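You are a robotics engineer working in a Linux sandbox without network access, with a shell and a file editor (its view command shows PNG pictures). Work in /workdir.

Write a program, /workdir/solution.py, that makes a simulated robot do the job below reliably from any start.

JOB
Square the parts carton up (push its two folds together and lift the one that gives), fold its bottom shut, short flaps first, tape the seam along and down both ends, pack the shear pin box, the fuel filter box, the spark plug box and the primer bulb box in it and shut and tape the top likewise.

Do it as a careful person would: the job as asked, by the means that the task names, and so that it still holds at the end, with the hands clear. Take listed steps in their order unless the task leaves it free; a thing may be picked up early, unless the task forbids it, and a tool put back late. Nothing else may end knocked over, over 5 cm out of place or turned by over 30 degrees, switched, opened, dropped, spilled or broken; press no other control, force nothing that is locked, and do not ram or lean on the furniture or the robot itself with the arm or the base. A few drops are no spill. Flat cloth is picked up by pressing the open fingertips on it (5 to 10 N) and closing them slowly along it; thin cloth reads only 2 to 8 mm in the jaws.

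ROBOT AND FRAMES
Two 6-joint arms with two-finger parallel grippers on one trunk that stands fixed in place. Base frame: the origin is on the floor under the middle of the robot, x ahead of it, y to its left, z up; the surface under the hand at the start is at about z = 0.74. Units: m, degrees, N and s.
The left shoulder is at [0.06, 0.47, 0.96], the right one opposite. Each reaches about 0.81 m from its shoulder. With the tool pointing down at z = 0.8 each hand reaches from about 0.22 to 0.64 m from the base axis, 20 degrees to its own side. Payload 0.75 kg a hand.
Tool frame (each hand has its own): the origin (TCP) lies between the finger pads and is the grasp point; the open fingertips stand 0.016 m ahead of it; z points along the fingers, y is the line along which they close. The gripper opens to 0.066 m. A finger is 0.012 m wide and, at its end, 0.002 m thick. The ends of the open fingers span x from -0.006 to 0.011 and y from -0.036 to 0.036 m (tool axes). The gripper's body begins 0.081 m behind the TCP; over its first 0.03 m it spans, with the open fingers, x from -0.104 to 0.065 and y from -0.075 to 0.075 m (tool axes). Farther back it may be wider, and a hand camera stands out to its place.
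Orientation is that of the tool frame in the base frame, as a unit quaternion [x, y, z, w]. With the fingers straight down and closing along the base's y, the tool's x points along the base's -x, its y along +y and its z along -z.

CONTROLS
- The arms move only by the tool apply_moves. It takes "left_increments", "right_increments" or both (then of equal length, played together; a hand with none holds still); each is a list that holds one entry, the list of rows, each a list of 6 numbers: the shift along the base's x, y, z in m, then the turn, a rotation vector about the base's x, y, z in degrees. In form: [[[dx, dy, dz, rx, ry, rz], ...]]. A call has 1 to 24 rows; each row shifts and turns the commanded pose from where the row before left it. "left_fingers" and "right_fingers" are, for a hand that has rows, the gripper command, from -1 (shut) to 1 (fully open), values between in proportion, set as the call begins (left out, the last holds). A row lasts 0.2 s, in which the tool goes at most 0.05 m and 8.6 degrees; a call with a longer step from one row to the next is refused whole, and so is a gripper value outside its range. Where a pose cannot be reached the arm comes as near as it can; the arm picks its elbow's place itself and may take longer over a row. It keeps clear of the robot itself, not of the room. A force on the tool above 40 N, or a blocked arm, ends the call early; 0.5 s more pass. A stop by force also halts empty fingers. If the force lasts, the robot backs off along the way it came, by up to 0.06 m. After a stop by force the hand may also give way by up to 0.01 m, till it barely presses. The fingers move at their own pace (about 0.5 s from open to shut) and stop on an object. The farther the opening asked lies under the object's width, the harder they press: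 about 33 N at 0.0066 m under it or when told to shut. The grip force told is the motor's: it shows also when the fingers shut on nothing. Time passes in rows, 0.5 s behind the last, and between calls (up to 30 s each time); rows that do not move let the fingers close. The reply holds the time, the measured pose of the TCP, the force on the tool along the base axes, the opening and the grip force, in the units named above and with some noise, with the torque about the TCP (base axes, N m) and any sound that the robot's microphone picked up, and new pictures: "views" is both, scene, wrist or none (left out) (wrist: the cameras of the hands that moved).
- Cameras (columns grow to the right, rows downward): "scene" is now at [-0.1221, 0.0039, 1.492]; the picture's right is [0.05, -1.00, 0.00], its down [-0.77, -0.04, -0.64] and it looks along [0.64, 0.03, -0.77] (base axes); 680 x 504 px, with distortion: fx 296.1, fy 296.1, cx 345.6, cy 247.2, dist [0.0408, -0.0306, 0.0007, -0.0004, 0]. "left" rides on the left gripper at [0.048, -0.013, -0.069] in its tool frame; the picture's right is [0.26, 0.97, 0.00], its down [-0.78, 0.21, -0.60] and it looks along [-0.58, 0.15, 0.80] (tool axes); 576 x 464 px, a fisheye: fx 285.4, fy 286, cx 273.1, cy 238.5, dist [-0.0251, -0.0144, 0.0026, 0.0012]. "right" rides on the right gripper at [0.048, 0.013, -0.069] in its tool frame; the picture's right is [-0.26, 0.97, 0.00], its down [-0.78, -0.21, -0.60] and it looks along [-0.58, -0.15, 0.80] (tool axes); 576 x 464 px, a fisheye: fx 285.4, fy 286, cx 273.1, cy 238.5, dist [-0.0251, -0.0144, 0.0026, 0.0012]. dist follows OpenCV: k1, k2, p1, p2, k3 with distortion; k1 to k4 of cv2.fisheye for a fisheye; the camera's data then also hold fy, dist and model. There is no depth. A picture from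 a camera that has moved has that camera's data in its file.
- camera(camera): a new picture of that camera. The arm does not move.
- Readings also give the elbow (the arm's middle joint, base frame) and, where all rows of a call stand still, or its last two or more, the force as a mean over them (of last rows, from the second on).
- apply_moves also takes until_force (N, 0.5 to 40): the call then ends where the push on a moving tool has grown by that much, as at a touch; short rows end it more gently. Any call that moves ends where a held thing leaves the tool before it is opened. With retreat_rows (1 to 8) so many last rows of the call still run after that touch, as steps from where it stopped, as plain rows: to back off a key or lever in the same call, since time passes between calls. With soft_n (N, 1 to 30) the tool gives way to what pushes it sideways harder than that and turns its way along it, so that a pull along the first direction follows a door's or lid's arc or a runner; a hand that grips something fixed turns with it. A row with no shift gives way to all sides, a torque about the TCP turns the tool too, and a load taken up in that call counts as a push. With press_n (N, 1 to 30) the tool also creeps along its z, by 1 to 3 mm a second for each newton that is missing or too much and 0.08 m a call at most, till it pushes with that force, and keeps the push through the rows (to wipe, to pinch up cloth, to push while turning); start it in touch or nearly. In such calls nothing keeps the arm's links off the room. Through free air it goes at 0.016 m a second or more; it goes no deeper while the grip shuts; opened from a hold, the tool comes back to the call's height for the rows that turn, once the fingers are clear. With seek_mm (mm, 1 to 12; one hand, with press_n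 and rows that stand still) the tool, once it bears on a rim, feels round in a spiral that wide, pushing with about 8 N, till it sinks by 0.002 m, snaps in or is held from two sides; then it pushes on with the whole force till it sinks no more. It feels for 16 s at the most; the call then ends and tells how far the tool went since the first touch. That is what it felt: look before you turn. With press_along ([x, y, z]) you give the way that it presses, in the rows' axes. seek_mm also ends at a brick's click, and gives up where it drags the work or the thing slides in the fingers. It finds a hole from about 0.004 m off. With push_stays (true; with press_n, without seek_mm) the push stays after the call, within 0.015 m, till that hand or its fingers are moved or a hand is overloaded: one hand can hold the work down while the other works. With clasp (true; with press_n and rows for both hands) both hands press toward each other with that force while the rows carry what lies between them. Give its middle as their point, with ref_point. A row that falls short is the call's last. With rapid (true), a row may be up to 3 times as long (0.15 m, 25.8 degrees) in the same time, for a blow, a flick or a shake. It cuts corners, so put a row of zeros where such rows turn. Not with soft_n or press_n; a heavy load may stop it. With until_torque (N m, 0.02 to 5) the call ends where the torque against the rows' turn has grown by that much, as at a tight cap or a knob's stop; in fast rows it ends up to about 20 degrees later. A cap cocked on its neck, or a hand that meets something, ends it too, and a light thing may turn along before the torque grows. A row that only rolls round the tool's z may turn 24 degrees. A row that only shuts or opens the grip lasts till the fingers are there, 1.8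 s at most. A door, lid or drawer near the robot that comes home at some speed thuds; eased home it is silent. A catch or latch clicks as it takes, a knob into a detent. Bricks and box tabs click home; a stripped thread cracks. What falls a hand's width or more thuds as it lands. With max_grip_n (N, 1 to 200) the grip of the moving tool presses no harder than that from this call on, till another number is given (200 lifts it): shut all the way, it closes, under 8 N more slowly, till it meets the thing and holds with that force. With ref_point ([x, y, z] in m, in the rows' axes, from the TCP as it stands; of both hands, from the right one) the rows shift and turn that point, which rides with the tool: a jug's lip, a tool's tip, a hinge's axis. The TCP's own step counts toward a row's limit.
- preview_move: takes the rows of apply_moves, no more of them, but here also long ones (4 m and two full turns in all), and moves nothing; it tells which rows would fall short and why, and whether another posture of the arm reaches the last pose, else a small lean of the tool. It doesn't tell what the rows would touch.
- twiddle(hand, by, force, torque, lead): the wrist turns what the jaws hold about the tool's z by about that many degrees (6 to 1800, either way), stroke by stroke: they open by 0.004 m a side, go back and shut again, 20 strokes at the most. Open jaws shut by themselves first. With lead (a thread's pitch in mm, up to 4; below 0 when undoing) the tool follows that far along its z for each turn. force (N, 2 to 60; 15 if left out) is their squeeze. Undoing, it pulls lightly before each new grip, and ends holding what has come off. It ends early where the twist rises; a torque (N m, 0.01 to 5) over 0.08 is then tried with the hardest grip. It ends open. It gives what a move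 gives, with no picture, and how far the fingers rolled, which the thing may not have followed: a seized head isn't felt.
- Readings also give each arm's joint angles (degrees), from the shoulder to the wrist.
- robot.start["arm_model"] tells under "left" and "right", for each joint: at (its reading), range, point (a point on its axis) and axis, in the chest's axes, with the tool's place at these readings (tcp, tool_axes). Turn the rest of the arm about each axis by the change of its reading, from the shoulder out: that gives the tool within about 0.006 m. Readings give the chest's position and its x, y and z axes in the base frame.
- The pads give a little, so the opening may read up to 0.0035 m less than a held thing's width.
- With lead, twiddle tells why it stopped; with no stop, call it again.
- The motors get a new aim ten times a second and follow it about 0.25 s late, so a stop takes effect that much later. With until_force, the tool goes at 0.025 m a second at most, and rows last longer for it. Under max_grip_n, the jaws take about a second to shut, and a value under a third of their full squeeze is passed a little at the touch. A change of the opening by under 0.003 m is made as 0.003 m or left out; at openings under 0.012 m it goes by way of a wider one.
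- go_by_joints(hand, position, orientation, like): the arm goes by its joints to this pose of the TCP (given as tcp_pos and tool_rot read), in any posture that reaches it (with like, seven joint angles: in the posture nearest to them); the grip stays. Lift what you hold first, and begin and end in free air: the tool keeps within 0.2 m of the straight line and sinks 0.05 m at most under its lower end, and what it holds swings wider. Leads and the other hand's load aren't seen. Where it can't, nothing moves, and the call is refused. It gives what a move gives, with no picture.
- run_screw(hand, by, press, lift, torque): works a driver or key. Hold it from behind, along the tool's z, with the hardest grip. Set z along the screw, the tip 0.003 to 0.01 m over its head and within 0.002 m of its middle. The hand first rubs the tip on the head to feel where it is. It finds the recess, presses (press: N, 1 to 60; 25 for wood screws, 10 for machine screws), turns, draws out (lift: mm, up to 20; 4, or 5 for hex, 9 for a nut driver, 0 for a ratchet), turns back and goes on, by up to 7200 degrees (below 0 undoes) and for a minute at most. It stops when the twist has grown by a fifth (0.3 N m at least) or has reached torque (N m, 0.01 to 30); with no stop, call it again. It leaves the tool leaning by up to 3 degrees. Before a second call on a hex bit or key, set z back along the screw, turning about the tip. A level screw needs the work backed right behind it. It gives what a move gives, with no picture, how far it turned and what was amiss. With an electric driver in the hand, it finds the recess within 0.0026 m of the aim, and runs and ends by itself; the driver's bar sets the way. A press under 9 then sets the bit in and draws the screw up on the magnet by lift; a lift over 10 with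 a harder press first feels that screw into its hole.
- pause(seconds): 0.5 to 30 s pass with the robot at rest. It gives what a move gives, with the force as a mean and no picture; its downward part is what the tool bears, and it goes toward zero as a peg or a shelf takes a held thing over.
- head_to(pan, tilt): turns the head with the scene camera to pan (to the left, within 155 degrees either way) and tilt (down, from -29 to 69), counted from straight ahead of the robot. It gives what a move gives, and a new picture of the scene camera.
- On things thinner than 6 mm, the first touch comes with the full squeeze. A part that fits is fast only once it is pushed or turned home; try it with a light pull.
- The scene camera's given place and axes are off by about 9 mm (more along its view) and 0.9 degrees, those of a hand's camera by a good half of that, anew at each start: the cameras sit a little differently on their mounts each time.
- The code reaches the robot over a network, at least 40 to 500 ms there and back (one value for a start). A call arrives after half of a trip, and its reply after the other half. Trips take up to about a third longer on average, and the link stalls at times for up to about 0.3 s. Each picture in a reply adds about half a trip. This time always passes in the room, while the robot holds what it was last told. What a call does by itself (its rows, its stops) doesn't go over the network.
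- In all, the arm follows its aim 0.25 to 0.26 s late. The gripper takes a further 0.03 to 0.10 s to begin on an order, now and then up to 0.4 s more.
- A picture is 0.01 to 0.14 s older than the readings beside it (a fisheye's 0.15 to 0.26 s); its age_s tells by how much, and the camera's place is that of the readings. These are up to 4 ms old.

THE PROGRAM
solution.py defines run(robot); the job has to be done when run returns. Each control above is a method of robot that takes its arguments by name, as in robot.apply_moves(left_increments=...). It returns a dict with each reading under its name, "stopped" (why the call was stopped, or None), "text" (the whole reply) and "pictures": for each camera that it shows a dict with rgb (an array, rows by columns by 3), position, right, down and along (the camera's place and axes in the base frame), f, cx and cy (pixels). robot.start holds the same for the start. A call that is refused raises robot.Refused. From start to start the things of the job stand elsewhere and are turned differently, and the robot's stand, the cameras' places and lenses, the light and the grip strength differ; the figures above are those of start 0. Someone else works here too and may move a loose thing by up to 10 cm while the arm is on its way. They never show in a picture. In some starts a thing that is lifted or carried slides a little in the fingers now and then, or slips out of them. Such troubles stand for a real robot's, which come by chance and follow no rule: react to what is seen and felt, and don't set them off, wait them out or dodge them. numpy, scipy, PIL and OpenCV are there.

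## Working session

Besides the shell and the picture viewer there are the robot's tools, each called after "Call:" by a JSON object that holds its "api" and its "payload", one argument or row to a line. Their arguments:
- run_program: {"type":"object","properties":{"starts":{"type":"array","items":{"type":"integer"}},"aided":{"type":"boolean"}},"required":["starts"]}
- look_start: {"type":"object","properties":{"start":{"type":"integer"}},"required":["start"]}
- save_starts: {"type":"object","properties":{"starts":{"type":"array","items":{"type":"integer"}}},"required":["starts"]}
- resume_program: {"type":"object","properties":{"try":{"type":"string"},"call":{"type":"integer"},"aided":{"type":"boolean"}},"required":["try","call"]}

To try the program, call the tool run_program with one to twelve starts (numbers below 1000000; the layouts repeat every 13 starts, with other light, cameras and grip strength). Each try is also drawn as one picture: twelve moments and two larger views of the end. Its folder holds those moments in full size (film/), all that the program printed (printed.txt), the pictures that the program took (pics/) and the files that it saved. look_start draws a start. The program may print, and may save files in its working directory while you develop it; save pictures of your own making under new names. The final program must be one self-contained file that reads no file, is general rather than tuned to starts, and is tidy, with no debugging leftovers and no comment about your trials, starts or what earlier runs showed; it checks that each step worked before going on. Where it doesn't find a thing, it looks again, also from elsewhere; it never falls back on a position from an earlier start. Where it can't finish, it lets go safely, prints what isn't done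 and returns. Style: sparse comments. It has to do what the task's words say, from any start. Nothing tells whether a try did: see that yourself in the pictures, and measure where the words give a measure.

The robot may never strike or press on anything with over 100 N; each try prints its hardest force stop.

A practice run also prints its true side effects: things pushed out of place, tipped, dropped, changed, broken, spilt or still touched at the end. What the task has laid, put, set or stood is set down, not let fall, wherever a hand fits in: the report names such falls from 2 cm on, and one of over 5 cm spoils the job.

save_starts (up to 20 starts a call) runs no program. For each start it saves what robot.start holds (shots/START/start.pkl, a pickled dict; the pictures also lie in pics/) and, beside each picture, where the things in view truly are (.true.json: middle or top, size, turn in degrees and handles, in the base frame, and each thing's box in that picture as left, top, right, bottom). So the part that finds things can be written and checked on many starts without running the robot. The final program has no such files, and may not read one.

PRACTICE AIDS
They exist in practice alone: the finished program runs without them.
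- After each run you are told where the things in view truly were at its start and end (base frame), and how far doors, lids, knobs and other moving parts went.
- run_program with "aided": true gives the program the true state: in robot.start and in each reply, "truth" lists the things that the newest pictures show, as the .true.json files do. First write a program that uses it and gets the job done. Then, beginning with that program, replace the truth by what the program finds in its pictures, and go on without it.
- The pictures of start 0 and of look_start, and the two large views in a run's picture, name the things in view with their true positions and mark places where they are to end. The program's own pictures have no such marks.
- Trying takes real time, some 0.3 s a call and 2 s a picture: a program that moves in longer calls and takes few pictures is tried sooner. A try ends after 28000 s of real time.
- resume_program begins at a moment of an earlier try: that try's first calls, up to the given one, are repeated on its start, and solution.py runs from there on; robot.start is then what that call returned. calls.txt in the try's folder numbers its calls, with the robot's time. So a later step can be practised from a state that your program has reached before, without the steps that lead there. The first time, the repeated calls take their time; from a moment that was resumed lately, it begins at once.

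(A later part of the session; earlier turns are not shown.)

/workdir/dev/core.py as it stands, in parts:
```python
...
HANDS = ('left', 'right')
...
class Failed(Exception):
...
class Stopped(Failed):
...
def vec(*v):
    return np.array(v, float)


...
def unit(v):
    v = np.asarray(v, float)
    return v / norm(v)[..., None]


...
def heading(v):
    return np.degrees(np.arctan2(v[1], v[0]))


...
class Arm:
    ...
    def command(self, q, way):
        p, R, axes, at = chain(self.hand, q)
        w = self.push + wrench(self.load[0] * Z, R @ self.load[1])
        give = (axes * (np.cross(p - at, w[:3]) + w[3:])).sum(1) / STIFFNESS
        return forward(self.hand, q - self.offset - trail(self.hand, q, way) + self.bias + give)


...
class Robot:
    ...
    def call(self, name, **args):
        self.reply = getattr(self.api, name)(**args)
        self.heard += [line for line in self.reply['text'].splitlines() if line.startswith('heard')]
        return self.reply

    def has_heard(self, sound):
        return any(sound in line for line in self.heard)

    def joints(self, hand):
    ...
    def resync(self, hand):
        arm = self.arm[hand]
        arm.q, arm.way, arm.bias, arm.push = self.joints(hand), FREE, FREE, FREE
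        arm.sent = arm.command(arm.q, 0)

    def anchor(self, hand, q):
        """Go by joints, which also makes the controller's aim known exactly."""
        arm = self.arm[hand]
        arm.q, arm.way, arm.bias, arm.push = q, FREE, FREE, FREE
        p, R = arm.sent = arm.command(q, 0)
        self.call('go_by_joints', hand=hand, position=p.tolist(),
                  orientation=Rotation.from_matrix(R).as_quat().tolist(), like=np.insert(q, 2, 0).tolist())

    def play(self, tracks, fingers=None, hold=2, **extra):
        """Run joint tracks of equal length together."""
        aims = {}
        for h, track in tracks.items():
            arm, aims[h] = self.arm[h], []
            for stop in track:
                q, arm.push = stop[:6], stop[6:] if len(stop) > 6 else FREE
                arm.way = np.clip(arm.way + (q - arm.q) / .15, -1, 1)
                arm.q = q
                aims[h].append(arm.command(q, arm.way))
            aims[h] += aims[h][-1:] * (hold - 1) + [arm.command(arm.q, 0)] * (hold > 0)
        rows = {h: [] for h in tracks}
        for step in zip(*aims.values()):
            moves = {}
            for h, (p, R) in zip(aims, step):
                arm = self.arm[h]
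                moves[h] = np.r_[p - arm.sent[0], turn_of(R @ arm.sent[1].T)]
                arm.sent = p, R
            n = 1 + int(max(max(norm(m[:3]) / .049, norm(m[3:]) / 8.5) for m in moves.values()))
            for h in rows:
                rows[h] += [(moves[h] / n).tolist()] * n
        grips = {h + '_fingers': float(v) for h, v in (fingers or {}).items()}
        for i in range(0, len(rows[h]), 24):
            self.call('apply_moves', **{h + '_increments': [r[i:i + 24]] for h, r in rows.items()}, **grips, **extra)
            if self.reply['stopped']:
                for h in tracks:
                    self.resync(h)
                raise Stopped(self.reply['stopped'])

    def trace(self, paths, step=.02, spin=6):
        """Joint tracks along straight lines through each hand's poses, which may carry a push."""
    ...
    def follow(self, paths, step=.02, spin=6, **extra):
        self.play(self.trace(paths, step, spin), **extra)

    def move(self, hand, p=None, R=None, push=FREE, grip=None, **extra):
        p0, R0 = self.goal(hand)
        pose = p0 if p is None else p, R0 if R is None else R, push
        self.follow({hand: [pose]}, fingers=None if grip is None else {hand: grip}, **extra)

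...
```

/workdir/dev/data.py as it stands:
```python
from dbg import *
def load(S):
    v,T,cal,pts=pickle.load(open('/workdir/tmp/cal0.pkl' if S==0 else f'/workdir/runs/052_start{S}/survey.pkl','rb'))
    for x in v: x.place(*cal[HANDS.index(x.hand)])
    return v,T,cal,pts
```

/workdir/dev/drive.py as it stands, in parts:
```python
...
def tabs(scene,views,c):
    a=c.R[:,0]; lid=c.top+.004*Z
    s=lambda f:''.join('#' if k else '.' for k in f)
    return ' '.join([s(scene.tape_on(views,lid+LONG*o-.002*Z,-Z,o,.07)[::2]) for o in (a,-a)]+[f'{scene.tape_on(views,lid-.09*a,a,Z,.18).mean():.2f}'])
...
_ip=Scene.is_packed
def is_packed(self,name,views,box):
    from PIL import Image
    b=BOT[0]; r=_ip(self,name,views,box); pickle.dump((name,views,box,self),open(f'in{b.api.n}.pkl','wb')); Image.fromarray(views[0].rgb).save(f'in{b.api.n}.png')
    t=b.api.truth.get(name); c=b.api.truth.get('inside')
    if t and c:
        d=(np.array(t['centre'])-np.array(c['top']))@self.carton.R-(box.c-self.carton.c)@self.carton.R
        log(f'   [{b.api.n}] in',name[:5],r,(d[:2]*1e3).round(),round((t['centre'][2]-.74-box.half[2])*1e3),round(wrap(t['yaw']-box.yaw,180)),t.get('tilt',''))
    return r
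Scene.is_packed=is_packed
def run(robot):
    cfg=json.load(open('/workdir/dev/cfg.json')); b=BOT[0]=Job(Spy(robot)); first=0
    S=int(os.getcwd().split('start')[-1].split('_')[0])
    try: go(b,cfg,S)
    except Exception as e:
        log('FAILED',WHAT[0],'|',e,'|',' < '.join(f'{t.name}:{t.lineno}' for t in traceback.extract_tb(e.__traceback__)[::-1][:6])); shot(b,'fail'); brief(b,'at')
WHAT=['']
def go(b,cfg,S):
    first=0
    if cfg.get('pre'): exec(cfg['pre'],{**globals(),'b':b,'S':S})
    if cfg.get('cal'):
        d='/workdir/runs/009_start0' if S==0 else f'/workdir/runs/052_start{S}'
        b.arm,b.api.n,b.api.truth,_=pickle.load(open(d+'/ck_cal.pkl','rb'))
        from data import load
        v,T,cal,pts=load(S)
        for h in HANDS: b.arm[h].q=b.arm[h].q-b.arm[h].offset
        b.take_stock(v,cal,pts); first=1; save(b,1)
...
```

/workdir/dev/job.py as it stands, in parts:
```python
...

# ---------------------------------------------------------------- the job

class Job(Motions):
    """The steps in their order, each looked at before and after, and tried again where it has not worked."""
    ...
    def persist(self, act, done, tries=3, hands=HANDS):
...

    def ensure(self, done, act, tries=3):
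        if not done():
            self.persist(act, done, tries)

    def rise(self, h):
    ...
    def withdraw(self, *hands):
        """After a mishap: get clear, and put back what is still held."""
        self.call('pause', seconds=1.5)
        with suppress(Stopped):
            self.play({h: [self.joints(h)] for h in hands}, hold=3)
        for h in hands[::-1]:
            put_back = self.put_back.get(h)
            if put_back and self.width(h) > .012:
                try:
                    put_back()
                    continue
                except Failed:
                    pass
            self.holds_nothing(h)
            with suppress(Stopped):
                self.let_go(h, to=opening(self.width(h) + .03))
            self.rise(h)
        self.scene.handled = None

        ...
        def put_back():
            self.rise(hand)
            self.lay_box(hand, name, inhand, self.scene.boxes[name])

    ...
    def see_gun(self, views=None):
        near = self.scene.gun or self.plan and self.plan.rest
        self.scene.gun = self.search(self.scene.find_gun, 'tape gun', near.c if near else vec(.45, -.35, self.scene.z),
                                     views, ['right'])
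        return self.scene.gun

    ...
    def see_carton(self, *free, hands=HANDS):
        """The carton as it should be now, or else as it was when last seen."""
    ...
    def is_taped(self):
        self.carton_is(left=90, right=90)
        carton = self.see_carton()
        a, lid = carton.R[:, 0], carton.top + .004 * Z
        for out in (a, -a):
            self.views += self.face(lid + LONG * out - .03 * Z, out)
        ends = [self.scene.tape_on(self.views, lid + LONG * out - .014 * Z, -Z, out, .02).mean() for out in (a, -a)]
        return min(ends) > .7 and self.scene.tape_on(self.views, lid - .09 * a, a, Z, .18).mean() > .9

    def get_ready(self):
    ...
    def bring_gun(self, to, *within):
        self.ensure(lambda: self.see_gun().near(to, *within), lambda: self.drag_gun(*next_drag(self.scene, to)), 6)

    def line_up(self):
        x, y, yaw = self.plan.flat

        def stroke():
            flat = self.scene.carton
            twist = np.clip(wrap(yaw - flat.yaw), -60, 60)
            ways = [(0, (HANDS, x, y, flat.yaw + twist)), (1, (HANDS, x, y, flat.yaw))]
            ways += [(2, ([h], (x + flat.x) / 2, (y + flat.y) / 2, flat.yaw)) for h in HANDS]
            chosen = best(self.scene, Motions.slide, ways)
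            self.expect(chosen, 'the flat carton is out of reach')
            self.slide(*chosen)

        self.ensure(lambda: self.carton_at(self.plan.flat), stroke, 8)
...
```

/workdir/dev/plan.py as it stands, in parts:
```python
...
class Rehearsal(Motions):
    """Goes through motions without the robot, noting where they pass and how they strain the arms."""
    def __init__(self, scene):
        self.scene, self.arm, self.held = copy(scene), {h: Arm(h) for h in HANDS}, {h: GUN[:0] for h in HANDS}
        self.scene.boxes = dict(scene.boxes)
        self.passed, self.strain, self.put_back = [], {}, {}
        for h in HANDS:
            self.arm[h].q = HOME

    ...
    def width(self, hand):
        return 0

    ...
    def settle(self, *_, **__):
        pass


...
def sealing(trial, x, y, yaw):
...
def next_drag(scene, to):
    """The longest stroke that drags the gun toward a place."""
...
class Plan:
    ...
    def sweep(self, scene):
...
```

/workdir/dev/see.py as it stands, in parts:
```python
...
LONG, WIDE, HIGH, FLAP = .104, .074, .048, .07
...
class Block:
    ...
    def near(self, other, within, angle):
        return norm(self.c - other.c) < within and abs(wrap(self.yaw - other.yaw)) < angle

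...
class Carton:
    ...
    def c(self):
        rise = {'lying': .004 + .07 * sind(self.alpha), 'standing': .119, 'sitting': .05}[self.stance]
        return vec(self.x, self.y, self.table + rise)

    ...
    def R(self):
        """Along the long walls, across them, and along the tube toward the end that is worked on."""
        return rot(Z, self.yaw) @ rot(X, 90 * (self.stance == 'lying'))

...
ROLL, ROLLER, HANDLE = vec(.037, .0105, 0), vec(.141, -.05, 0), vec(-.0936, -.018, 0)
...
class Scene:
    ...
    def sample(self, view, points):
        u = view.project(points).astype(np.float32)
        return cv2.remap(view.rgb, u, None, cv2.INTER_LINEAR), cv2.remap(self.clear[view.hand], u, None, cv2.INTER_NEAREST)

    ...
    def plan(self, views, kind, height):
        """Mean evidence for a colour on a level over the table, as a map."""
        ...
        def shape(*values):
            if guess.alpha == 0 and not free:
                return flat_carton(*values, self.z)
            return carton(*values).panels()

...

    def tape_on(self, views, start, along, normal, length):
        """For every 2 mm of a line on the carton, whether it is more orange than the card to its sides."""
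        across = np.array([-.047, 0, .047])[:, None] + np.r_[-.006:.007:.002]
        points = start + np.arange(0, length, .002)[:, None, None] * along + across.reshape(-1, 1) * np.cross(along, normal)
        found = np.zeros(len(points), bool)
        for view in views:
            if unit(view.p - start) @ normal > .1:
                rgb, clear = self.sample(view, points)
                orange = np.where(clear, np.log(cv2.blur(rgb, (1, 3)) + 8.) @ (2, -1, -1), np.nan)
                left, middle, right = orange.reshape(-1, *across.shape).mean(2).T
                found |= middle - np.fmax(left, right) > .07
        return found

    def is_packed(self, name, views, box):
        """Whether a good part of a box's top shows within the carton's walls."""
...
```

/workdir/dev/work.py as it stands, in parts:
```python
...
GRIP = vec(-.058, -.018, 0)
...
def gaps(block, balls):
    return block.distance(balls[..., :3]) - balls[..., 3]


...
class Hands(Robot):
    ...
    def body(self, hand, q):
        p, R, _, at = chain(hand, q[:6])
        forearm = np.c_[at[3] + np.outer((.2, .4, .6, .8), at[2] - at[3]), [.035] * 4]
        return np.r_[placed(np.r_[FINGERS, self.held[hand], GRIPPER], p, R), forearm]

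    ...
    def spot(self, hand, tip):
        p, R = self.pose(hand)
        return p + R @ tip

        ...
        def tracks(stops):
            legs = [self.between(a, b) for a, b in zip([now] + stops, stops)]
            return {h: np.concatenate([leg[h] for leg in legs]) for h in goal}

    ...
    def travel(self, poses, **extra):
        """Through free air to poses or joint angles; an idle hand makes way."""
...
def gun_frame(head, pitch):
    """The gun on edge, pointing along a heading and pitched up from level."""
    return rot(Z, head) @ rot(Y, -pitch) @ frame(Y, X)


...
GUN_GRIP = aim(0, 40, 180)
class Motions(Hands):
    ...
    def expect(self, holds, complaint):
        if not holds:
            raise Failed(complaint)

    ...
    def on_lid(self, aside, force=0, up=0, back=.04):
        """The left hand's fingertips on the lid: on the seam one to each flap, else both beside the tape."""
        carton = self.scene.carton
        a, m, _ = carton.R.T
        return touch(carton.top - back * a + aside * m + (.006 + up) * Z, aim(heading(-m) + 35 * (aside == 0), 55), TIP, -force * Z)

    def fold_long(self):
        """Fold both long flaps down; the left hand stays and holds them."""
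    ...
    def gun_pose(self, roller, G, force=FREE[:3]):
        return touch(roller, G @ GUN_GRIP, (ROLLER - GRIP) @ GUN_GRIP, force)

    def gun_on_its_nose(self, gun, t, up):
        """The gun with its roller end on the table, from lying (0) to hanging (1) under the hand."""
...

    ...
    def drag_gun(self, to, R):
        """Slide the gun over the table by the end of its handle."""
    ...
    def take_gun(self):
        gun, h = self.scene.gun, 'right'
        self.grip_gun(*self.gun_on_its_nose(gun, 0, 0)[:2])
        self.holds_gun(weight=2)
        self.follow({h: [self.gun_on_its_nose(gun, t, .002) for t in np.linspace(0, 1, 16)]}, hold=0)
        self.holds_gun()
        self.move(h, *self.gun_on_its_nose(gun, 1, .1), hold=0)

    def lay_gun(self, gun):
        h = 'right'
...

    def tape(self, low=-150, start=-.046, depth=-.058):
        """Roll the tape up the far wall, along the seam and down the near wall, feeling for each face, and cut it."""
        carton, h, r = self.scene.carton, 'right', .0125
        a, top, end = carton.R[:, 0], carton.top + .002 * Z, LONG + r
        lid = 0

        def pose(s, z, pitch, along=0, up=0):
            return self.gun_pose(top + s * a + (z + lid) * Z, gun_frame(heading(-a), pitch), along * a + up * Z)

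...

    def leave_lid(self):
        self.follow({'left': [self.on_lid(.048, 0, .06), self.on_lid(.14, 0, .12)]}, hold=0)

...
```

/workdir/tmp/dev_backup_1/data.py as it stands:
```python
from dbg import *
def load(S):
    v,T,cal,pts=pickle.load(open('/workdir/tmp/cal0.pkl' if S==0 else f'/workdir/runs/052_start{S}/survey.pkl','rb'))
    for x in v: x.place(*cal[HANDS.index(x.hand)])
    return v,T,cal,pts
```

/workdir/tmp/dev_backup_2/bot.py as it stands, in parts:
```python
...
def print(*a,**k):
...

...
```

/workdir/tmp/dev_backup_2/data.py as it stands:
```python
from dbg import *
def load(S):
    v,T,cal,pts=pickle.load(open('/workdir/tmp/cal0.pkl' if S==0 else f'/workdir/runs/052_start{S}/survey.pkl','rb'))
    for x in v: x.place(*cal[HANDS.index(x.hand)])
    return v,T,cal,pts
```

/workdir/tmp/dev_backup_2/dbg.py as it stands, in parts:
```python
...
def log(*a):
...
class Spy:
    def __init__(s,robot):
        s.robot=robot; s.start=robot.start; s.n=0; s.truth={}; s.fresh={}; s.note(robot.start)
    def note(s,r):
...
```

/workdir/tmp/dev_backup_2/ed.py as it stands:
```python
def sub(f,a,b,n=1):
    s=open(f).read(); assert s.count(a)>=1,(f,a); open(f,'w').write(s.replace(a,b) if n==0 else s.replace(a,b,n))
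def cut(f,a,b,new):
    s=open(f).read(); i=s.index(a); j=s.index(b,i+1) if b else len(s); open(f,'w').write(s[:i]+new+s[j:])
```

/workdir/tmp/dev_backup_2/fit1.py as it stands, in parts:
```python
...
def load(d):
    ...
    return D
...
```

```bash
cd /workdir/dev; cat > /tmp/e1.py <<'EOF'
from ed import *
sub('core.py','''    def has_heard(self, sound):
        return any(sound in line for line in self.heard)
''','''    def listen(self):
        """A test of whether a sound has been heard from now on."""
        start = len(self.heard)
        return lambda sound: any(sound in line for line in self.heard[start:])
''')
cut('work.py','    def tape(self','    def leave_lid','''    def tape(self, low=-150, start=-.046, depth=-.063, cut=-.042):
        """Roll the tape up the far wall, along the seam and down the near wall, feeling for each face, and cut it.

        Returns whether it went on in one piece."""
        carton, h, r = self.scene.carton, 'right', .0125
        a, top, end = carton.R[:, 0], carton.top + .002 * Z, LONG + r
        lid = 0

        def pose(s, z, pitch, along=0, up=0):
            return self.gun_pose(top + s * a + (z + lid) * Z, gun_frame(heading(-a), pitch), along * a + up * Z)

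        def roll(*stops):
            """Returns where the roller has got to, along the seam and in height."""
            self.follow({h: [pose(*stop) for stop in stops]}, step=.006, spin=3)
            self.expect(self.width(h) > .016, 'the tape gun has left the hand')
            return ((self.spot(h, (ROLLER - GRIP) @ GUN_GRIP) - top) @ carton.R)[::2]

        def along_lid(s, pitch, drag=-2):
            got, height = roll((s, r, pitch, drag, -8))
            self.expect(abs(got - s) < .016 and abs(height - r) < .02, 'the roller is caught')
            return height - r

        def meet_wall(s, z, pitch, way):
            """Inward till the tape starts, the gun begins to pry the jaws open, or the roller to climb the edge."""
            heard, least = self.listen(), np.inf
            for s in s + way * np.arange(0, .029, .004):
                got, height = roll((s, z, pitch, 2.5 * way))
                signs = vec(self.width(h) / .0005, height / .0045)
                least = np.minimum(least, signs)
                if heard('rip') and way < 0 or (signs - least).max() > 1 or (s - got) * way > .011:
                    break
            return s, got

        self.move('left', *self.on_lid(0, 15))
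        self.travel({h: pose(end + .02, .02, -100)}, hold=0)
        self.move(h, *pose(end + .014, start, -100))
        self.settle(h)
        on_the_way = self.listen()
        s, got = meet_wall(end, start, -100, -1)
        landing = np.clip(got - .017, .085, .1)
        roll((s - .002, start + .006, -100, -3, 1.5), (s - .002, .004, -100, -3, 1.5), (landing + .004, .024, -100, -2, 1),
             (landing, .022, -100))
        for _ in range(2):
            lid = along_lid(landing, -100, -1)
        heard = self.listen()
        for drag in (-2, 0):
            lid = along_lid(.035, -90, drag)
        self.expect(heard('rip'), 'the tape does not take')
        self.follow({'left': [self.on_lid(0), self.on_lid(0, 0, .015), self.on_lid(.048, 0, .015),
                              self.on_lid(.048), self.on_lid(.048, 18)]}, step=.008)
        for s in (-.02, -.075):
            lid = along_lid(s, -90)
        roll((-.078, r, -110, 0, -7), (-.078, r - .003, low, 0, -8))
        for s in -end - vec(.005, .013, .021):
            if roll((s, r - .003, low, -1, -8), (s, -.01, low))[1] < lid:
                break
        s, _ = meet_wall(s + .006, -.01, low, 1)
        self.expect(roll((s + .002, -.02, low, 3, -1), (s + .005, -.032, low, 3, -1))[1] < lid - .018, 'the roller is caught')
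        roll((s + .01, depth, low, 3, -1))
        whole, heard = not on_the_way('snap'), self.listen()
        for pitch in range(low, -107, 6):
            if not heard('snap'):
                roll((s + .006, cut, pitch, 3))
        roll((s - .012, cut, -125), (s - .035, cut, -120), (s - .035, .04, -115))
        return whole

''')
sub('plan.py','''        self.passed, self.strain, self.put_back = [], {}, {}''','''        self.passed, self.heard, self.strain, self.put_back = [], [], {}, {}''')
cut('see.py','    def tape_on','    def is_packed','''    def tape_on(self, views, start, along, normal, length):
        """For every 2 mm of a line on the carton, whether it is redder than the card to its sides."""
        across = np.array([-.047, 0, .047])[:, None] + np.r_[-.008:.009:.002]
        points = start + np.arange(0, length, .002)[:, None, None] * along + across.reshape(-1, 1) * np.cross(along, normal)
        found = np.zeros(len(points), bool)
        for view in views:
            if unit(view.p - points.mean((0, 1))) @ normal > .3:
                rgb, clear = self.sample(view, points)
                red = np.where(clear, np.log(cv2.blur(rgb, (1, 3)) + 8.) @ (1, -1, 0), np.nan)
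                left, middle, right = red.reshape(-1, *across.shape).mean(2).T
                found |= middle - np.fmax(left, right) > .04
        return found

''')
sub('job.py','''        ends = [self.scene.tape_on(self.views, lid + LONG * out - .014 * Z, -Z, out, .02).mean() for out in (a, -a)]
        return min(ends) > .7 and self.scene.tape_on(self.views, lid - .09 * a, a, Z, .18).mean() > .9
''','''        ends = [self.scene.tape_on(self.views, lid + LONG * out - .01 * Z, -Z, out, .026).mean() for out in (a, -a)]
        return min(ends) > .8 and self.scene.tape_on(self.views, lid - .088 * a, a, Z, .176).mean() > .9
''')
sub('job.py','''    def ensure(self, done, act, tries=3):
        if not done():
            self.persist(act, done, tries)
''','''    def ensure(self, done, act, tries=3, hands=HANDS):
        if not done():
            self.persist(act, done, tries, hands)
''')
sub('job.py','''        self.ensure(lambda: self.see_gun().near(to, *within), lambda: self.drag_gun(*next_drag(self.scene, to)), 6)
''','''        self.ensure(lambda: self.see_gun().near(to, *within), lambda: self.drag_gun(*next_drag(self.scene, to)), 6, ['right'])
''')
sub('job.py','''            self.see_gun()
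            self.take_gun()
            self.put_back['right'] = lay_down

        def shut_and_tape():
            self.fold_long()
            self.see_carton(hands=['right'])
            self.persist(take_gun, lambda: len(self.held['right']), hands=['right'])
            self.tape()
            self.lay_gun(self.plan.rest)
            self.leave_lid()

        self.persist(shut_and_tape, self.is_taped)
''','''            self.bring_gun(self.plan.rest, .03, 12)
            self.take_gun()
            self.put_back['right'] = lay_down

        def shut_and_tape():
            nonlocal whole
            self.fold_long()
            self.see_carton(hands=['right'])
            self.persist(take_gun, lambda: len(self.held['right']), 4, ['right'])
            whole |= self.tape()
            self.lay_gun(self.plan.rest)
            self.leave_lid()

        whole = False
        self.persist(shut_and_tape, lambda: self.is_taped() and whole, 4)
''')
sub('work.py','''        self.move(h, *self.gun_on_its_nose(gun, 1, .1), hold=0)

    def lay_gun''','''        self.move(h, *self.gun_on_its_nose(gun, 1, .1))
        self.expect(self.width(h) > .016, 'the tape gun has left the hand')

    def lay_gun''')
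EOF
PYTHONPATH=. python3 /tmp/e1.py; grep -n "has_heard\|self.heard" core.py work.py job.py plan.py drive.py; cat > t28.py <<'EOF'
import sys,pickle,glob
from drive import *
for f in sorted(glob.glob('../runs/0[6789]*/walls*.pkl')) if len(sys.argv)<2 else sys.argv[1:]:
    try: views,c,scene=pickle.load(open(f,'rb'))
    except Exception as e: continue
    a=c.R[:,0]; lid=c.top+.004*Z
    print(f[8:],tabs(scene,views,c),[round(scene.tape_on(views, lid + LONG * out - .01 * Z, -Z, out, .026).mean(),2) for out in (a, -a)])
EOF
python3 t28.py
```

```text
core.py:228:        self.api, self.reply, self.heard = robot, robot.start, []
core.py:235:        self.heard += [line for line in self.reply['text'].splitlines() if line.startswith('heard')]
core.py:240:        start = len(self.heard)
core.py:241:        return lambda sound: any(sound in line for line in self.heard[start:])
plan.py:13:        self.passed, self.heard, self.strain, self.put_back = [], [], {}, {}
drive.py:26:    log(f'   [{self.api.n}] taped',r,tabs(self.scene,self.views,c),''.join(w[0] for l in self.heard for w in l[7:].split(', ')))
drive.py:94:        n0=len(self.heard); play(self,tracks,*a,**k)
drive.py:102:            if 'right' in tracks or VERB[0]: log(f"   [{b.api.n}] {o[0]} | {o[1]} F{np.round(b.reply['right_force']@c.R).astype(int)} w{b.width('right')*1e3:.1f} {' '.join(x[7:] for x in self.heard[n0:])}")
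064_start0/walls384.pkl ##########........ #################. 1.00 [np.float64(1.0), np.float64(1.0)]
064_start0/walls464.pkl ##########........ #################. 1.00 [np.float64(1.0), np.float64(1.0)]
064_start0/walls534.pkl ##########........ #################. 1.00 [np.float64(1.0), np.float64(1.0)]
065_start1/walls373.pkl .................. .................. 1.00 [np.float64(0.0), np.float64(0.0)]
065_start1/walls451.pkl .................. .................. 1.00 [np.float64(0.0), np.float64(0.0)]
065_start1/walls523.pkl .................. .................. 1.00 [np.float64(0.0), np.float64(0.0)]
066_start1/walls385.pkl .................. .................. 1.00 [np.float64(0.0), np.float64(0.0)]
068_start0/walls314.pkl .................. .................. 0.00 [np.float64(0.0), np.float64(0.0)]
068_start1/walls288.pkl .................. .................. 0.00 [np.float64(0.0), np.float64(0.0)]
071_start1/walls300.pkl .................. .................. 0.00 [np.float64(0.0), np.float64(0.0)]
073_start1/walls355.pkl ###############... #................. 0.92 [np.float64(1.0), np.float64(0.0)]
076_start1/walls400.pkl ################.. .................. 0.30 [np.float64(1.0), np.float64(0.0)]
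079_start1/walls365.pkl ###############... .................. 1.00 [np.float64(1.0), np.float64(0.0)]
080_start1/walls368.pkl ###############... .................. 0.28 [np.float64(1.0), np.float64(0.0)]
081_start1/walls364.pkl .................. .................. 1.00 [np.float64(0.0), np.float64(0.0)]
082_start1/walls368.pkl ###############... #################. 1.00 [np.float64(1.0), np.float64(1.0)]
```

```bash
cd /workdir/dev; cat > /tmp/e1.py <<'EOF'
from ed import *
sub('job.py','''            self.take_gun()
            self.put_back['right'] = lay_down
''','''            self.put_back['right'] = lay_down
            self.take_gun()
''')
sub('job.py','''            if put_back and self.width(h) > .012:''','''            if put_back and len(self.held[h]) and self.width(h) > .012:''')
sub('drive.py',''',''.join(w[0] for l in self.heard for w in l[7:].split(', ')))''',''',''.join(w[0] for l in self.heard for w in l[7:].split(', '))[-40:]); self.heard.clear()''')
EOF
PYTHONPATH=. python3 /tmp/e1.py; (NEW=1 python3 dry2.py 0 1 2 3 4 5 6 > ../tmp/dryA.txt 2>&1 &); NEW=1 python3 dry2.py 7 8 9 10 11 12 > ../tmp/dryB.txt 2>&1; sleep 45; grep -v "^      " ../tmp/dryA.txt ../tmp/dryB.txt | cut -d: -f2- | cut -c1-220
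```

```text
layout 7
   flat (0.450,-0.030,-90) fold (0.390,0.000,-90) seal (0.380,-0.070,-22) pack (0.385,0.000,0) rrll rest [0 0] -35 {'table': 2.0}
   85s
layout 8
   flat (0.435,-0.030,-90) fold (0.390,0.000,-90) seal (0.395,-0.050,-22) pack (0.385,0.000,0) rrll rest [0 0] -24 {'table': 1.4}
   42s
layout 9
   flat (0.435,-0.010,-90) fold (0.390,0.000,-90) seal (0.365,-0.010,-22) pack (0.385,0.000,0) rrll rest [0 0] -33 {'leaflet': 1.0, 'table': 1.6}
   90s
layout 10
   flat (0.435,-0.030,-90) fold (0.390,0.000,-90) seal (0.395,-0.050,-22) pack (0.385,0.000,0) rrll rest [2 0] -40 {'table': 1.4}
   45s
layout 11
   flat (0.435,-0.030,-90) fold (0.390,0.000,-90) seal (0.395,-0.050,-22) pack (0.385,0.000,0) rrll rest [4 0] -28 {'table': 1.7}
   67s
layout 12
   flat (0.435,-0.030,-90) fold (0.390,0.000,-90) seal (0.395,-0.050,-22) pack (0.385,0.000,0) rrll rest [0 0] -36 {'table': 1.2}
   32s
```

```bash
cd /workdir/dev; cat > t29.py <<'EOF'
from data import *
from job import *
import inspect
S=int(sys.argv[1]); sc=pickle.load(open(f'../tmp/scene{S}.pkl','rb')); P=pickle.load(open(f'../tmp/plan{S}.pkl','rb'))
play=Rehearsal.play; out={}
def p(self,tracks,*a,**k):
    for h,t in tracks.items():
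        B=np.array([self.body(h,q) for q in np.array(t)[:,:6]])
        for nm,blk,sl in (('table',self.scene.table,slice(-len(GRIPPER)-4,None)),('plat',PLATFORM,slice(None))):
            g=gaps(blk,B[:,sl]); i=np.unravel_index(g.argmin(),g.shape)
            key=(nm,h,'<'.join(f'{f.function}:{f.lineno}' for f in inspect.stack(0)[2:6] if f.function not in('follow','move','both','sweep','__init__')),self.scene.carton.stance)
            if g.min()<.012: out[key]=(round(g.min()*1e3,1),int(i[1])-g.shape[1])
    play(self,tracks,*a,**k)
Rehearsal.play=p
P.sweep(sc) if len(sys.argv)>2 else sealing(Rehearsal(P.bare),*P.seal)
for k,v in out.items(): print(k,v)
EOF
python3 t29.py 8; cat ../tmp/dryA.txt | grep -v "^      "| cut -c1-200
```

```text
Traceback (most recent call last):
  File "/workdir/dev/t29.py", line 4, in <module>
    S=int(sys.argv[1]); sc=pickle.load(open(f'../tmp/scene{S}.pkl','rb')); P=pickle.load(open(f'../tmp/plan{S}.pkl','rb'))
          ^^^
NameError: name 'sys' is not defined. Did you forget to import 'sys'?
```

```bash
cd /workdir/dev; sed -i '1i import sys' t29.py; python3 t29.py 8; cat ../tmp/dryA.txt | grep -v "^      "| cut -c1-200
```

```text
('table', 'left', 'clasp:560<sealing:133<<module>:16', 'sitting') (np.float64(5.9), -8)
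('table', 'right', 'clasp:560<sealing:133<<module>:16', 'sitting') (np.float64(5.9), -8)
('table', 'left', 'clasp:562<sealing:133<<module>:16', 'sitting') (np.float64(5.9), -8)
('table', 'right', 'clasp:562<sealing:133<<module>:16', 'sitting') (np.float64(5.9), -8)
('table', 'left', 'clasp:565<sealing:133<<module>:16', 'sitting') (np.float64(8.9), -8)
('table', 'right', 'clasp:565<sealing:133<<module>:16', 'sitting') (np.float64(8.9), -8)
('table', 'left', 'clasp:567<sealing:133<<module>:16', 'sitting') (np.float64(5.9), -8)
('table', 'right', 'clasp:567<sealing:133<<module>:16', 'sitting') (np.float64(5.9), -8)
('table', 'left', 'clasp:568<sealing:133<<module>:16', 'sitting') (np.float64(5.9), -8)
('table', 'right', 'clasp:568<sealing:133<<module>:16', 'sitting') (np.float64(5.9), -8)
```

```bash
cd /workdir/dev; python3 t29.py 8 x | grep -v clasp | sed 's/np.float64//'; cat ../tmp/dryA.txt | grep -v "^      "| cut -c1-200; pgrep -fa dry2
```

```text
('table', 'left', 'square:274<setting_up:118', 'lying') ((2.0), -8)
('table', 'left', 'square:281<setting_up:118<<module>:16', 'lying') ((9.0), -8)
```

```bash
cd /workdir/dev; sed -i 's/if g.min()<.012: out\[key\]=.*/if g.min()<min(.012,out.get(key,[99])[0]\/1e3): out[key]=(float(round(g.min()*1e3,1)),int(i[1])-g.shape[1])/' t29.py; python3 t29.py 8 x | grep -v "5.9\|8.9"; cat ../tmp/dryA.txt | grep -v "^      "| cut -c1-200; grep -h flat ../runs/068*/out.txt
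```

```text
('table', 'left', 'square:274<setting_up:118', 'lying') (2.0, -8)
('table', 'left', 'square:281<setting_up:118<<module>:16', 'lying') (9.0, -8)
('table', 'left', 'clasp:560<<module>:16', 'standing') (5.4, -7)
('table', 'right', 'clasp:560<<module>:16', 'standing') (5.4, -7)
('table', 'left', 'clasp:562<<module>:16', 'standing') (5.4, -7)
('table', 'right', 'clasp:562<<module>:16', 'standing') (5.4, -7)
('table', 'left', 'clasp:565<<module>:16', 'standing') (4.2, -8)
('table', 'right', 'clasp:565<<module>:16', 'standing') (4.2, -8)
('table', 'left', 'clasp:567<<module>:16', 'standing') (-2.4, -8)
('table', 'right', 'clasp:567<<module>:16', 'standing') (-2.4, -8)
('table', 'left', 'clasp:568<<module>:16', 'standing') (-2.4, -8)
('table', 'right', 'clasp:568<<module>:16', 'standing') (-2.4, -8)
('table', 'left', 'clasp:560<<module>:16', 'sitting') (3.9, -8)
('table', 'right', 'clasp:560<<module>:16', 'sitting') (3.9, -8)
('table', 'left', 'clasp:562<<module>:16', 'sitting') (3.9, -8)
('table', 'right', 'clasp:562<<module>:16', 'sitting') (3.9, -8)
('table', 'left', 'clasp:565<<module>:16', 'sitting') (6.9, -8)
('table', 'right', 'clasp:565<<module>:16', 'sitting') (6.9, -8)
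('table', 'left', 'clasp:567<<module>:16', 'sitting') (3.9, -8)
('table', 'right', 'clasp:567<<module>:16', 'sitting') (3.9, -8)
('table', 'left', 'clasp:568<<module>:16', 'sitting') (3.9, -8)
('table', 'right', 'clasp:568<<module>:16', 'sitting') (3.9, -8)
('table', 'left', 'clasp:560<sealing:133<<module>:16', 'sitting') (3.9, -8)
('table', 'right', 'clasp:560<sealing:133<<module>:16', 'sitting') (3.9, -8)
('table', 'left', 'clasp:562<sealing:133', 'sitting') (3.9, -8)
('table', 'right', 'clasp:562<sealing:133', 'sitting') (3.9, -8)
('table', 'left', 'clasp:565<sealing:133', 'sitting') (6.9, -8)
('table', 'right', 'clasp:565<sealing:133', 'sitting') (6.9, -8)
('table', 'left', 'clasp:567<sealing:133', 'sitting') (3.9, -8)
('table', 'right', 'clasp:567<sealing:133', 'sitting') (3.9, -8)
('table', 'left', 'clasp:568<sealing:133<<module>:16', 'sitting') (3.9, -8)
('table', 'right', 'clasp:568<sealing:133<<module>:16', 'sitting') (3.9, -8)
   flat (0.435,-0.030,-90) fold (0.390,0.000,-90) seal (0.410,-0.090,-14) pack (0.385,0.000,0) rrll rest [8 0] -23 {'table': 1.3}
   flat (0.435,-0.030,-90) fold (0.390,0.000,-90) seal (0.410,-0.090,-14) pack (0.385,0.000,0) rrll rest [0 0] -27 {'table': 1.8}
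```

```bash
cd /workdir/dev; cat > /tmp/e1.py <<'EOF'
from ed import *
sub('core.py','''        self.reply = getattr(self.api, name)(**args)
''','''        try:
            self.reply = getattr(self.api, name)(**args)
        except self.api.Refused as refusal:
            raise Failed(str(refusal))
''')
sub('core.py','''        p, R = arm.sent = arm.command(q, 0)
        self.call('go_by_joints', hand=hand, position=p.tolist(),
                  orientation=Rotation.from_matrix(R).as_quat().tolist(), like=np.insert(q, 2, 0).tolist())
''','''        p, R = arm.command(q, 0)
        self.call('go_by_joints', hand=hand, position=p.tolist(),
                  orientation=Rotation.from_matrix(R).as_quat().tolist(), like=np.insert(q, 2, 0).tolist())
        arm.sent = p, R
        self.mind_stop(hand)

    def mind_stop(self, *hands):
        if self.reply['stopped']:
            for h in hands:
                self.resync(h)
            raise Stopped(self.reply['stopped'])
''')
sub('core.py','''            if self.reply['stopped']:
                for h in tracks:
                    self.resync(h)
                raise Stopped(self.reply['stopped'])

    def trace''','''            self.mind_stop(*tracks)

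    def trace''')
sub('dbg.py','s.robot=robot; s.start','s.robot=robot; s.Refused=robot.Refused; s.start')
open('job.py','a').write('''

def run(robot):
    job = Job(robot)
    steps = job.steps()
    for k, (what, act, *args) in enumerate(steps):
        try:
            act(*args)
        except Exception as trouble:
            print(f'stopped while {what}: {trouble}')
            print('not done:', '; '.join(step[0] for step in steps[k:]))
            with suppress(Exception):
                job.withdraw(*HANDS)
            return
    print('the carton is packed, shut and taped')
''')
EOF
PYTHONPATH=. python3 /tmp/e1.py; cat > build.py <<'EOF'
"""concatenate the modules into one file"""
import re,sys
HEAD='''"""Squares a flat carton, tapes its bottom, packs four boxes in it, and shuts and tapes its top."""
from contextlib import suppress
from copy import copy
from dataclasses import dataclass, replace
from itertools import product

import cv2
import numpy as np
from scipy.optimize import minimize
from scipy.spatial.transform import Rotation
'''
parts=[HEAD.rstrip()]
for m in ('core','see','work','plan','job'):
    s=open(f'/workdir/dev/{m}.py').read(); parts.append(s[s.index('# ------'):].strip())
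open(sys.argv[1] if len(sys.argv)>1 else '/workdir/tmp/final.py','w').write(parts[0]+'\n\n'+'\n\n\n'.join(parts[1:])+'\n')
EOF
python3 build.py; cd ../tmp; python3 -c "import final; print(final.run)"; python3 -m pyflakes final.py 2>&1 | head; wc final.py; cat ../tmp/dryA.txt | grep -v "^      "| cut -c1-200; cat ../solution.py; cd ..; ./cfg.sh new 0
```

```text
<function run at 0x7f548dd271a0>
python3.13: No module named pyflakes
 2101 11912 94981 final.py
import sys; sys.path.insert(0,'/workdir/dev')
from drive import run
```

```bash
cd /workdir; sleep 120; cat tmp/dryA.txt | grep -v "^      "| cut -c1-200; pgrep -fa dry2; ps -o etime= -p $(pgrep -f dry2 | head -1)
```

```text
layout 0
   flat (0.435,-0.030,-90) fold (0.390,0.000,-90) seal (0.395,-0.050,-22) pack (0.385,0.000,0) rrll rest [ 0 -2] -34 {'table': 1.3}
   40s
layout 1
   flat (0.435,-0.030,-90) fold (0.390,0.000,-90) seal (0.395,-0.050,-22) pack (0.385,0.000,0) rrll rest [0 0] -27 {'table': 1.7}
   66s
layout 2
   flat (0.435,-0.030,-90) fold (0.390,0.000,-90) seal (0.395,-0.050,-22) pack (0.385,0.000,0) llll rest [0 0] -51 {'leaflet': 0.9, 'table': 1.6}
   > not yet: it does not come out right
   > not yet: it does not come out right
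   > not yet: it does not come out right
   60s
layout 3
   flat (0.450,-0.030,-90) fold (0.390,0.020,-90) seal (0.410,-0.010,-22) pack (0.385,0.020,0) llll rest [-10  -6] -10 {'table': 1.9}
   > not yet: it does not come out right
   > not yet: it does not come out right
   > not yet: it does not come out right
   > not yet: it does not come out right
   93s
layout 4
   flat (0.450,-0.030,-90) fold (0.390,0.000,-90) seal (0.395,-0.050,-22) pack (0.385,0.000,0) rrll rest [0 0] -31 {'table': 1.9}
   81s
layout 5
   flat (0.450,-0.030,-90) fold (0.390,0.000,-90) seal (0.380,-0.050,-22) pack (0.385,0.000,0) rrll rest [0 0] -48 {'platform': 0.3, 'table': 2.1}
   > not yet: it does not come out right
   88s
layout 6
   flat (0.450,-0.010,-90) fold (0.405,0.020,-90) seal (0.410,0.010,-22) pack (0.400,0.060,0) llll rest [-12  -4] -8 {'leaflet': 0.5, 'edge': 1.1, 'table': 1.9, 'limits': 0.9, 'wrist': 0.6, 'load': 0.
   > not yet: it does not come out right
   > not yet: it does not come out right
   > not yet: it does not come out right
   122serror: list of process IDs must follow -p

Usage:
 ps [options]

 Try 'ps --help <simple|list|output|threads|misc|all>'
  or 'ps --help <s|l|o|t|m|a>'
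 for additional help text.

For more details see ps(1).
```

Call:
{"api": "run_program", "payload": {
  "starts": [0,1],
  "aided": true
}}

```text
start 0: the program ran to its end; ended at 927 s after 567 calls; force stops 1, the hardest at 40 N; side effects: none; picture: runs/083_start0/film.png
truly, at the start (base frame, m): shear pin box middle [0.334, -0.263, 0.752], turned -90.0 degrees; parts carton inside top [0.304, 0.028, 0.813], turned -89.0 degrees; fuel filter box middle [0.548, 0.179, 0.758], turned 134.0 degrees; spark plug box middle [0.325, 0.206, 0.753], turned 172.0 degrees; primer bulb box middle [0.612, -0.16, 0.756], turned -104.0 degrees; parts carton back wall middle [0.348, -0.111, 0.751], turned to 178.0 degrees (shut 90.0, open 0.0); parts carton back bottom flap middle [0.264, -0.112, 0.751], turned to 0.0 degrees (shut 90.0, open 0.0); parts carton back top flap middle [0.431, -0.11, 0.751], turned to 0.0 degrees (shut 90.0, open 0.0); parts carton left wall middle [0.346, 0.059, 0.748], turned to 2.0 degrees (shut 90.0, open 0.0); parts carton left bottom flap middle [0.266, 0.058, 0.748], turned to 0.0 degrees (shut 90.0, open 0.0); parts carton front bottom flap middle [0.262, 0.028, 0.742], turned to 0.0 degrees (shut 90.0, open 0.0); parts carton front top flap middle [0.43, 0.03, 0.742], turned to 0.0 degrees (shut 90.0, open 0.0); parts carton left top flap middle [0.426, 0.06, 0.748], turned to 0.0 degrees (shut 90.0, open 0.0); red tape gun middle [0.445, -0.406, 0.769], turned 10.0 degrees
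truly, at the end (base frame, m): parts carton middle [0.359, -0.01, 0.859], turned -156.0 degrees; shear pin box middle [0.338, -0.583, 0.752], turned 159.0 degrees; parts carton inside top [0.389, -0.076, 0.901], turned -156.0 degrees; fuel filter box middle [0.551, 0.288, 0.758], turned 160.0 degrees; spark plug box middle [0.314, 0.317, 0.753], turned 150.0 degrees; parts carton front bottom flap middle [0.359, -0.01, 0.943], turned to 0.4 degrees (shut 90.0, open 0.0); parts carton left bottom flap middle [0.446, -0.048, 0.899], turned to 96.1 degrees (shut 90.0, open 0.0); parts carton left wall middle [0.479, -0.035, 0.859], turned to 87.2 degrees (shut 90.0, open 0.0); parts carton back bottom flap middle [0.4, -0.118, 0.929], turned to 53.0 degrees (shut 90.0, open 0.0); parts carton right bottom flap middle [0.326, -0.106, 0.901], turned to 93.6 degrees (shut 90.0, open 0.0); parts carton back wall middle [0.412, -0.144, 0.859], turned to 92.8 degrees (shut 90.0, open 0.0); parts carton left top flap middle [0.479, -0.035, 0.779], turned to -1.3 degrees (shut 90.0, open 0.0); parts carton front top flap middle [0.359, -0.011, 0.775], turned to 0.6 degrees (shut 90.0, open 0.0); parts carton right wall middle [0.293, -0.119, 0.859], turned to 87.2 degrees (shut 90.0, open 0.0); parts carton back top flap middle [0.412, -0.143, 0.775], turned to 0.6 degrees (shut 90.0, open 0.0); parts carton right top flap middle [0.293, -0.118, 0.779], turned to 0.8 degrees (shut 90.0, open 0.0)
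truly, parts that move: parts carton back wall turns from 90 (shut) to 0 (open) degrees: 178 at the start, 45 to 178 on the way, 92.8 at the end; parts carton back bottom flap turns from 90 (shut) to 0 (open) degrees: 0 at the start, -9.3 to 90.4 on the way, 53 at the end; parts carton back top flap turns from 90 (shut) to 0 (open) degrees: 0 at the start, -0.8 to 4.6 on the way, 0.6 at the end; parts carton left wall turns from 90 (shut) to 0 (open) degrees: 2 at the start, 2 to 135 on the way, 87.2 at the end; parts carton left bottom flap turns from 90 (shut) to 0 (open) degrees: 0 at the start, 0 to 161.8 on the way, 96.1 at the end; parts carton front bottom flap turns from 90 (shut) to 0 (open) degrees: 0 at the start, 0 to 2.9 on the way, 0.4 at the end; parts carton front top flap turns from 90 (shut) to 0 (open) degrees: 0 at the start, -2 to 3.6 on the way, 0.6 at the end; parts carton left top flap turns from 90 (shut) to 0 (open) degrees: 0 at the start, -1.4 to 0 on the way, -1.3 at the end

start 1: the program ran to its end; ended at 1072 s after 568 calls; force stops 0; side effects: none; picture: runs/083_start1/film.png
truly, at the start (base frame, m): shear pin box middle [0.346, -0.28, 0.752], turned 173.0 degrees; parts carton inside top [0.376, 0.022, 0.813], turned -88.0 degrees; fuel filter box middle [0.414, 0.189, 0.758], turned -82.0 degrees; spark plug box middle [0.344, 0.232, 0.753], turned -99.0 degrees; primer bulb box middle [0.454, -0.253, 0.756], turned -66.0 degrees; parts carton back bottom flap middle [0.339, -0.119, 0.751], turned to 0.0 degrees (shut 90.0, open 0.0); parts carton back wall middle [0.423, -0.116, 0.751], turned to 178.0 degrees (shut 90.0, open 0.0); parts carton left bottom flap middle [0.337, 0.051, 0.748],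 turned to 0.0 degrees (shut 90.0, open 0.0); parts carton front bottom flap middle [0.335, 0.021, 0.742], turned to 0.0 degrees (shut 90.0, open 0.0); parts carton back top flap middle [0.507, -0.113, 0.751], turned to 0.0 degrees (shut 90.0, open 0.0); parts carton left wall middle [0.417, 0.054, 0.748], turned to 2.0 degrees (shut 90.0, open 0.0); parts carton left top flap middle [0.497, 0.057, 0.748], turned to 0.0 degrees (shut 90.0, open 0.0); parts carton front top flap middle [0.502, 0.027, 0.742], turned to 0.0 degrees (shut 90.0, open 0.0)
truly, at the end (base frame, m): parts carton middle [0.388, 0.07, 0.79], turned 0.0 degrees; shear pin box middle [0.363, 0.027, 0.759], turned -91.0 degrees; parts carton inside top [0.387, -0.002, 0.748], turned 0.0 degrees; fuel filter box middle [0.408, 0.023, 0.764], turned 89.0 degrees; spark plug box middle [0.357, 0.325, 0.753], turned -26.0 degrees; primer bulb box middle [0.562, -0.284, 0.756], turned -157.0 degrees; parts carton back top flap middle [0.381, -0.101, 0.861], turned to -49.4 degrees (shut 90.0, open 0.0); parts carton front top flap middle [0.388, 0.098, 0.86], turned to -52.2 degrees (shut 90.0, open 0.0); parts carton left top flap middle [0.282, -0.002, 0.87], turned to -1.3 degrees (shut 90.0, open 0.0); parts carton back wall middle [0.381, -0.074, 0.79], turned to 87.5 degrees (shut 90.0, open 0.0); parts carton right top flap middle [0.485, -0.003, 0.87], turned to 1.1 degrees (shut 90.0, open 0.0); parts carton left wall middle [0.282, -0.002, 0.79], turned to 92.5 degrees (shut 90.0, open 0.0); parts carton back bottom flap middle [0.381, -0.038, 0.742], turned to 90.3 degrees (shut 90.0, open 0.0); parts carton left bottom flap middle [0.318, -0.003, 0.746], turned to 90.0 degrees (shut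 90.0, open 0.0); parts carton right wall middle [0.486, -0.003, 0.79], turned to 92.5 degrees (shut 90.0, open 0.0); parts carton right bottom flap middle [0.45, -0.001, 0.746], turned to 90.0 degrees (shut 90.0, open 0.0)
truly, parts that move: parts carton back bottom flap turns from 90 (shut) to 0 (open) degrees: 0 at the start, -13.8 to 90.5 on the way, 90.3 at the end; parts carton back wall turns from 90 (shut) to 0 (open) degrees: 178 at the start, 45 to 178 on the way, 87.5 at the end; parts carton left bottom flap turns from 90 (shut) to 0 (open) degrees: 0 at the start, 0 to 159 on the way, 90 at the end; parts carton front bottom flap turns from 90 (shut) to 0 (open) degrees: 0 at the start, 0 to 90.5 on the way, 90.4 at the end; parts carton back top flap turns from 90 (shut) to 0 (open) degrees: 0 at the start, -96.2 to 2.4 on the way, -49.4 at the end; parts carton left wall turns from 90 (shut) to 0 (open) degrees: 2 at the start, 2 to 135 on the way, 92.5 at the end; parts carton left top flap turns from 90 (shut) to 0 (open) degrees: 0 at the start, -1.4 to 0 on the way, -1.3 at the end; parts carton front top flap turns from 90 (shut) to 0 (open) degrees: 0 at the start, -101.5 to 2.8 on the way, -52.2 at the end
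```

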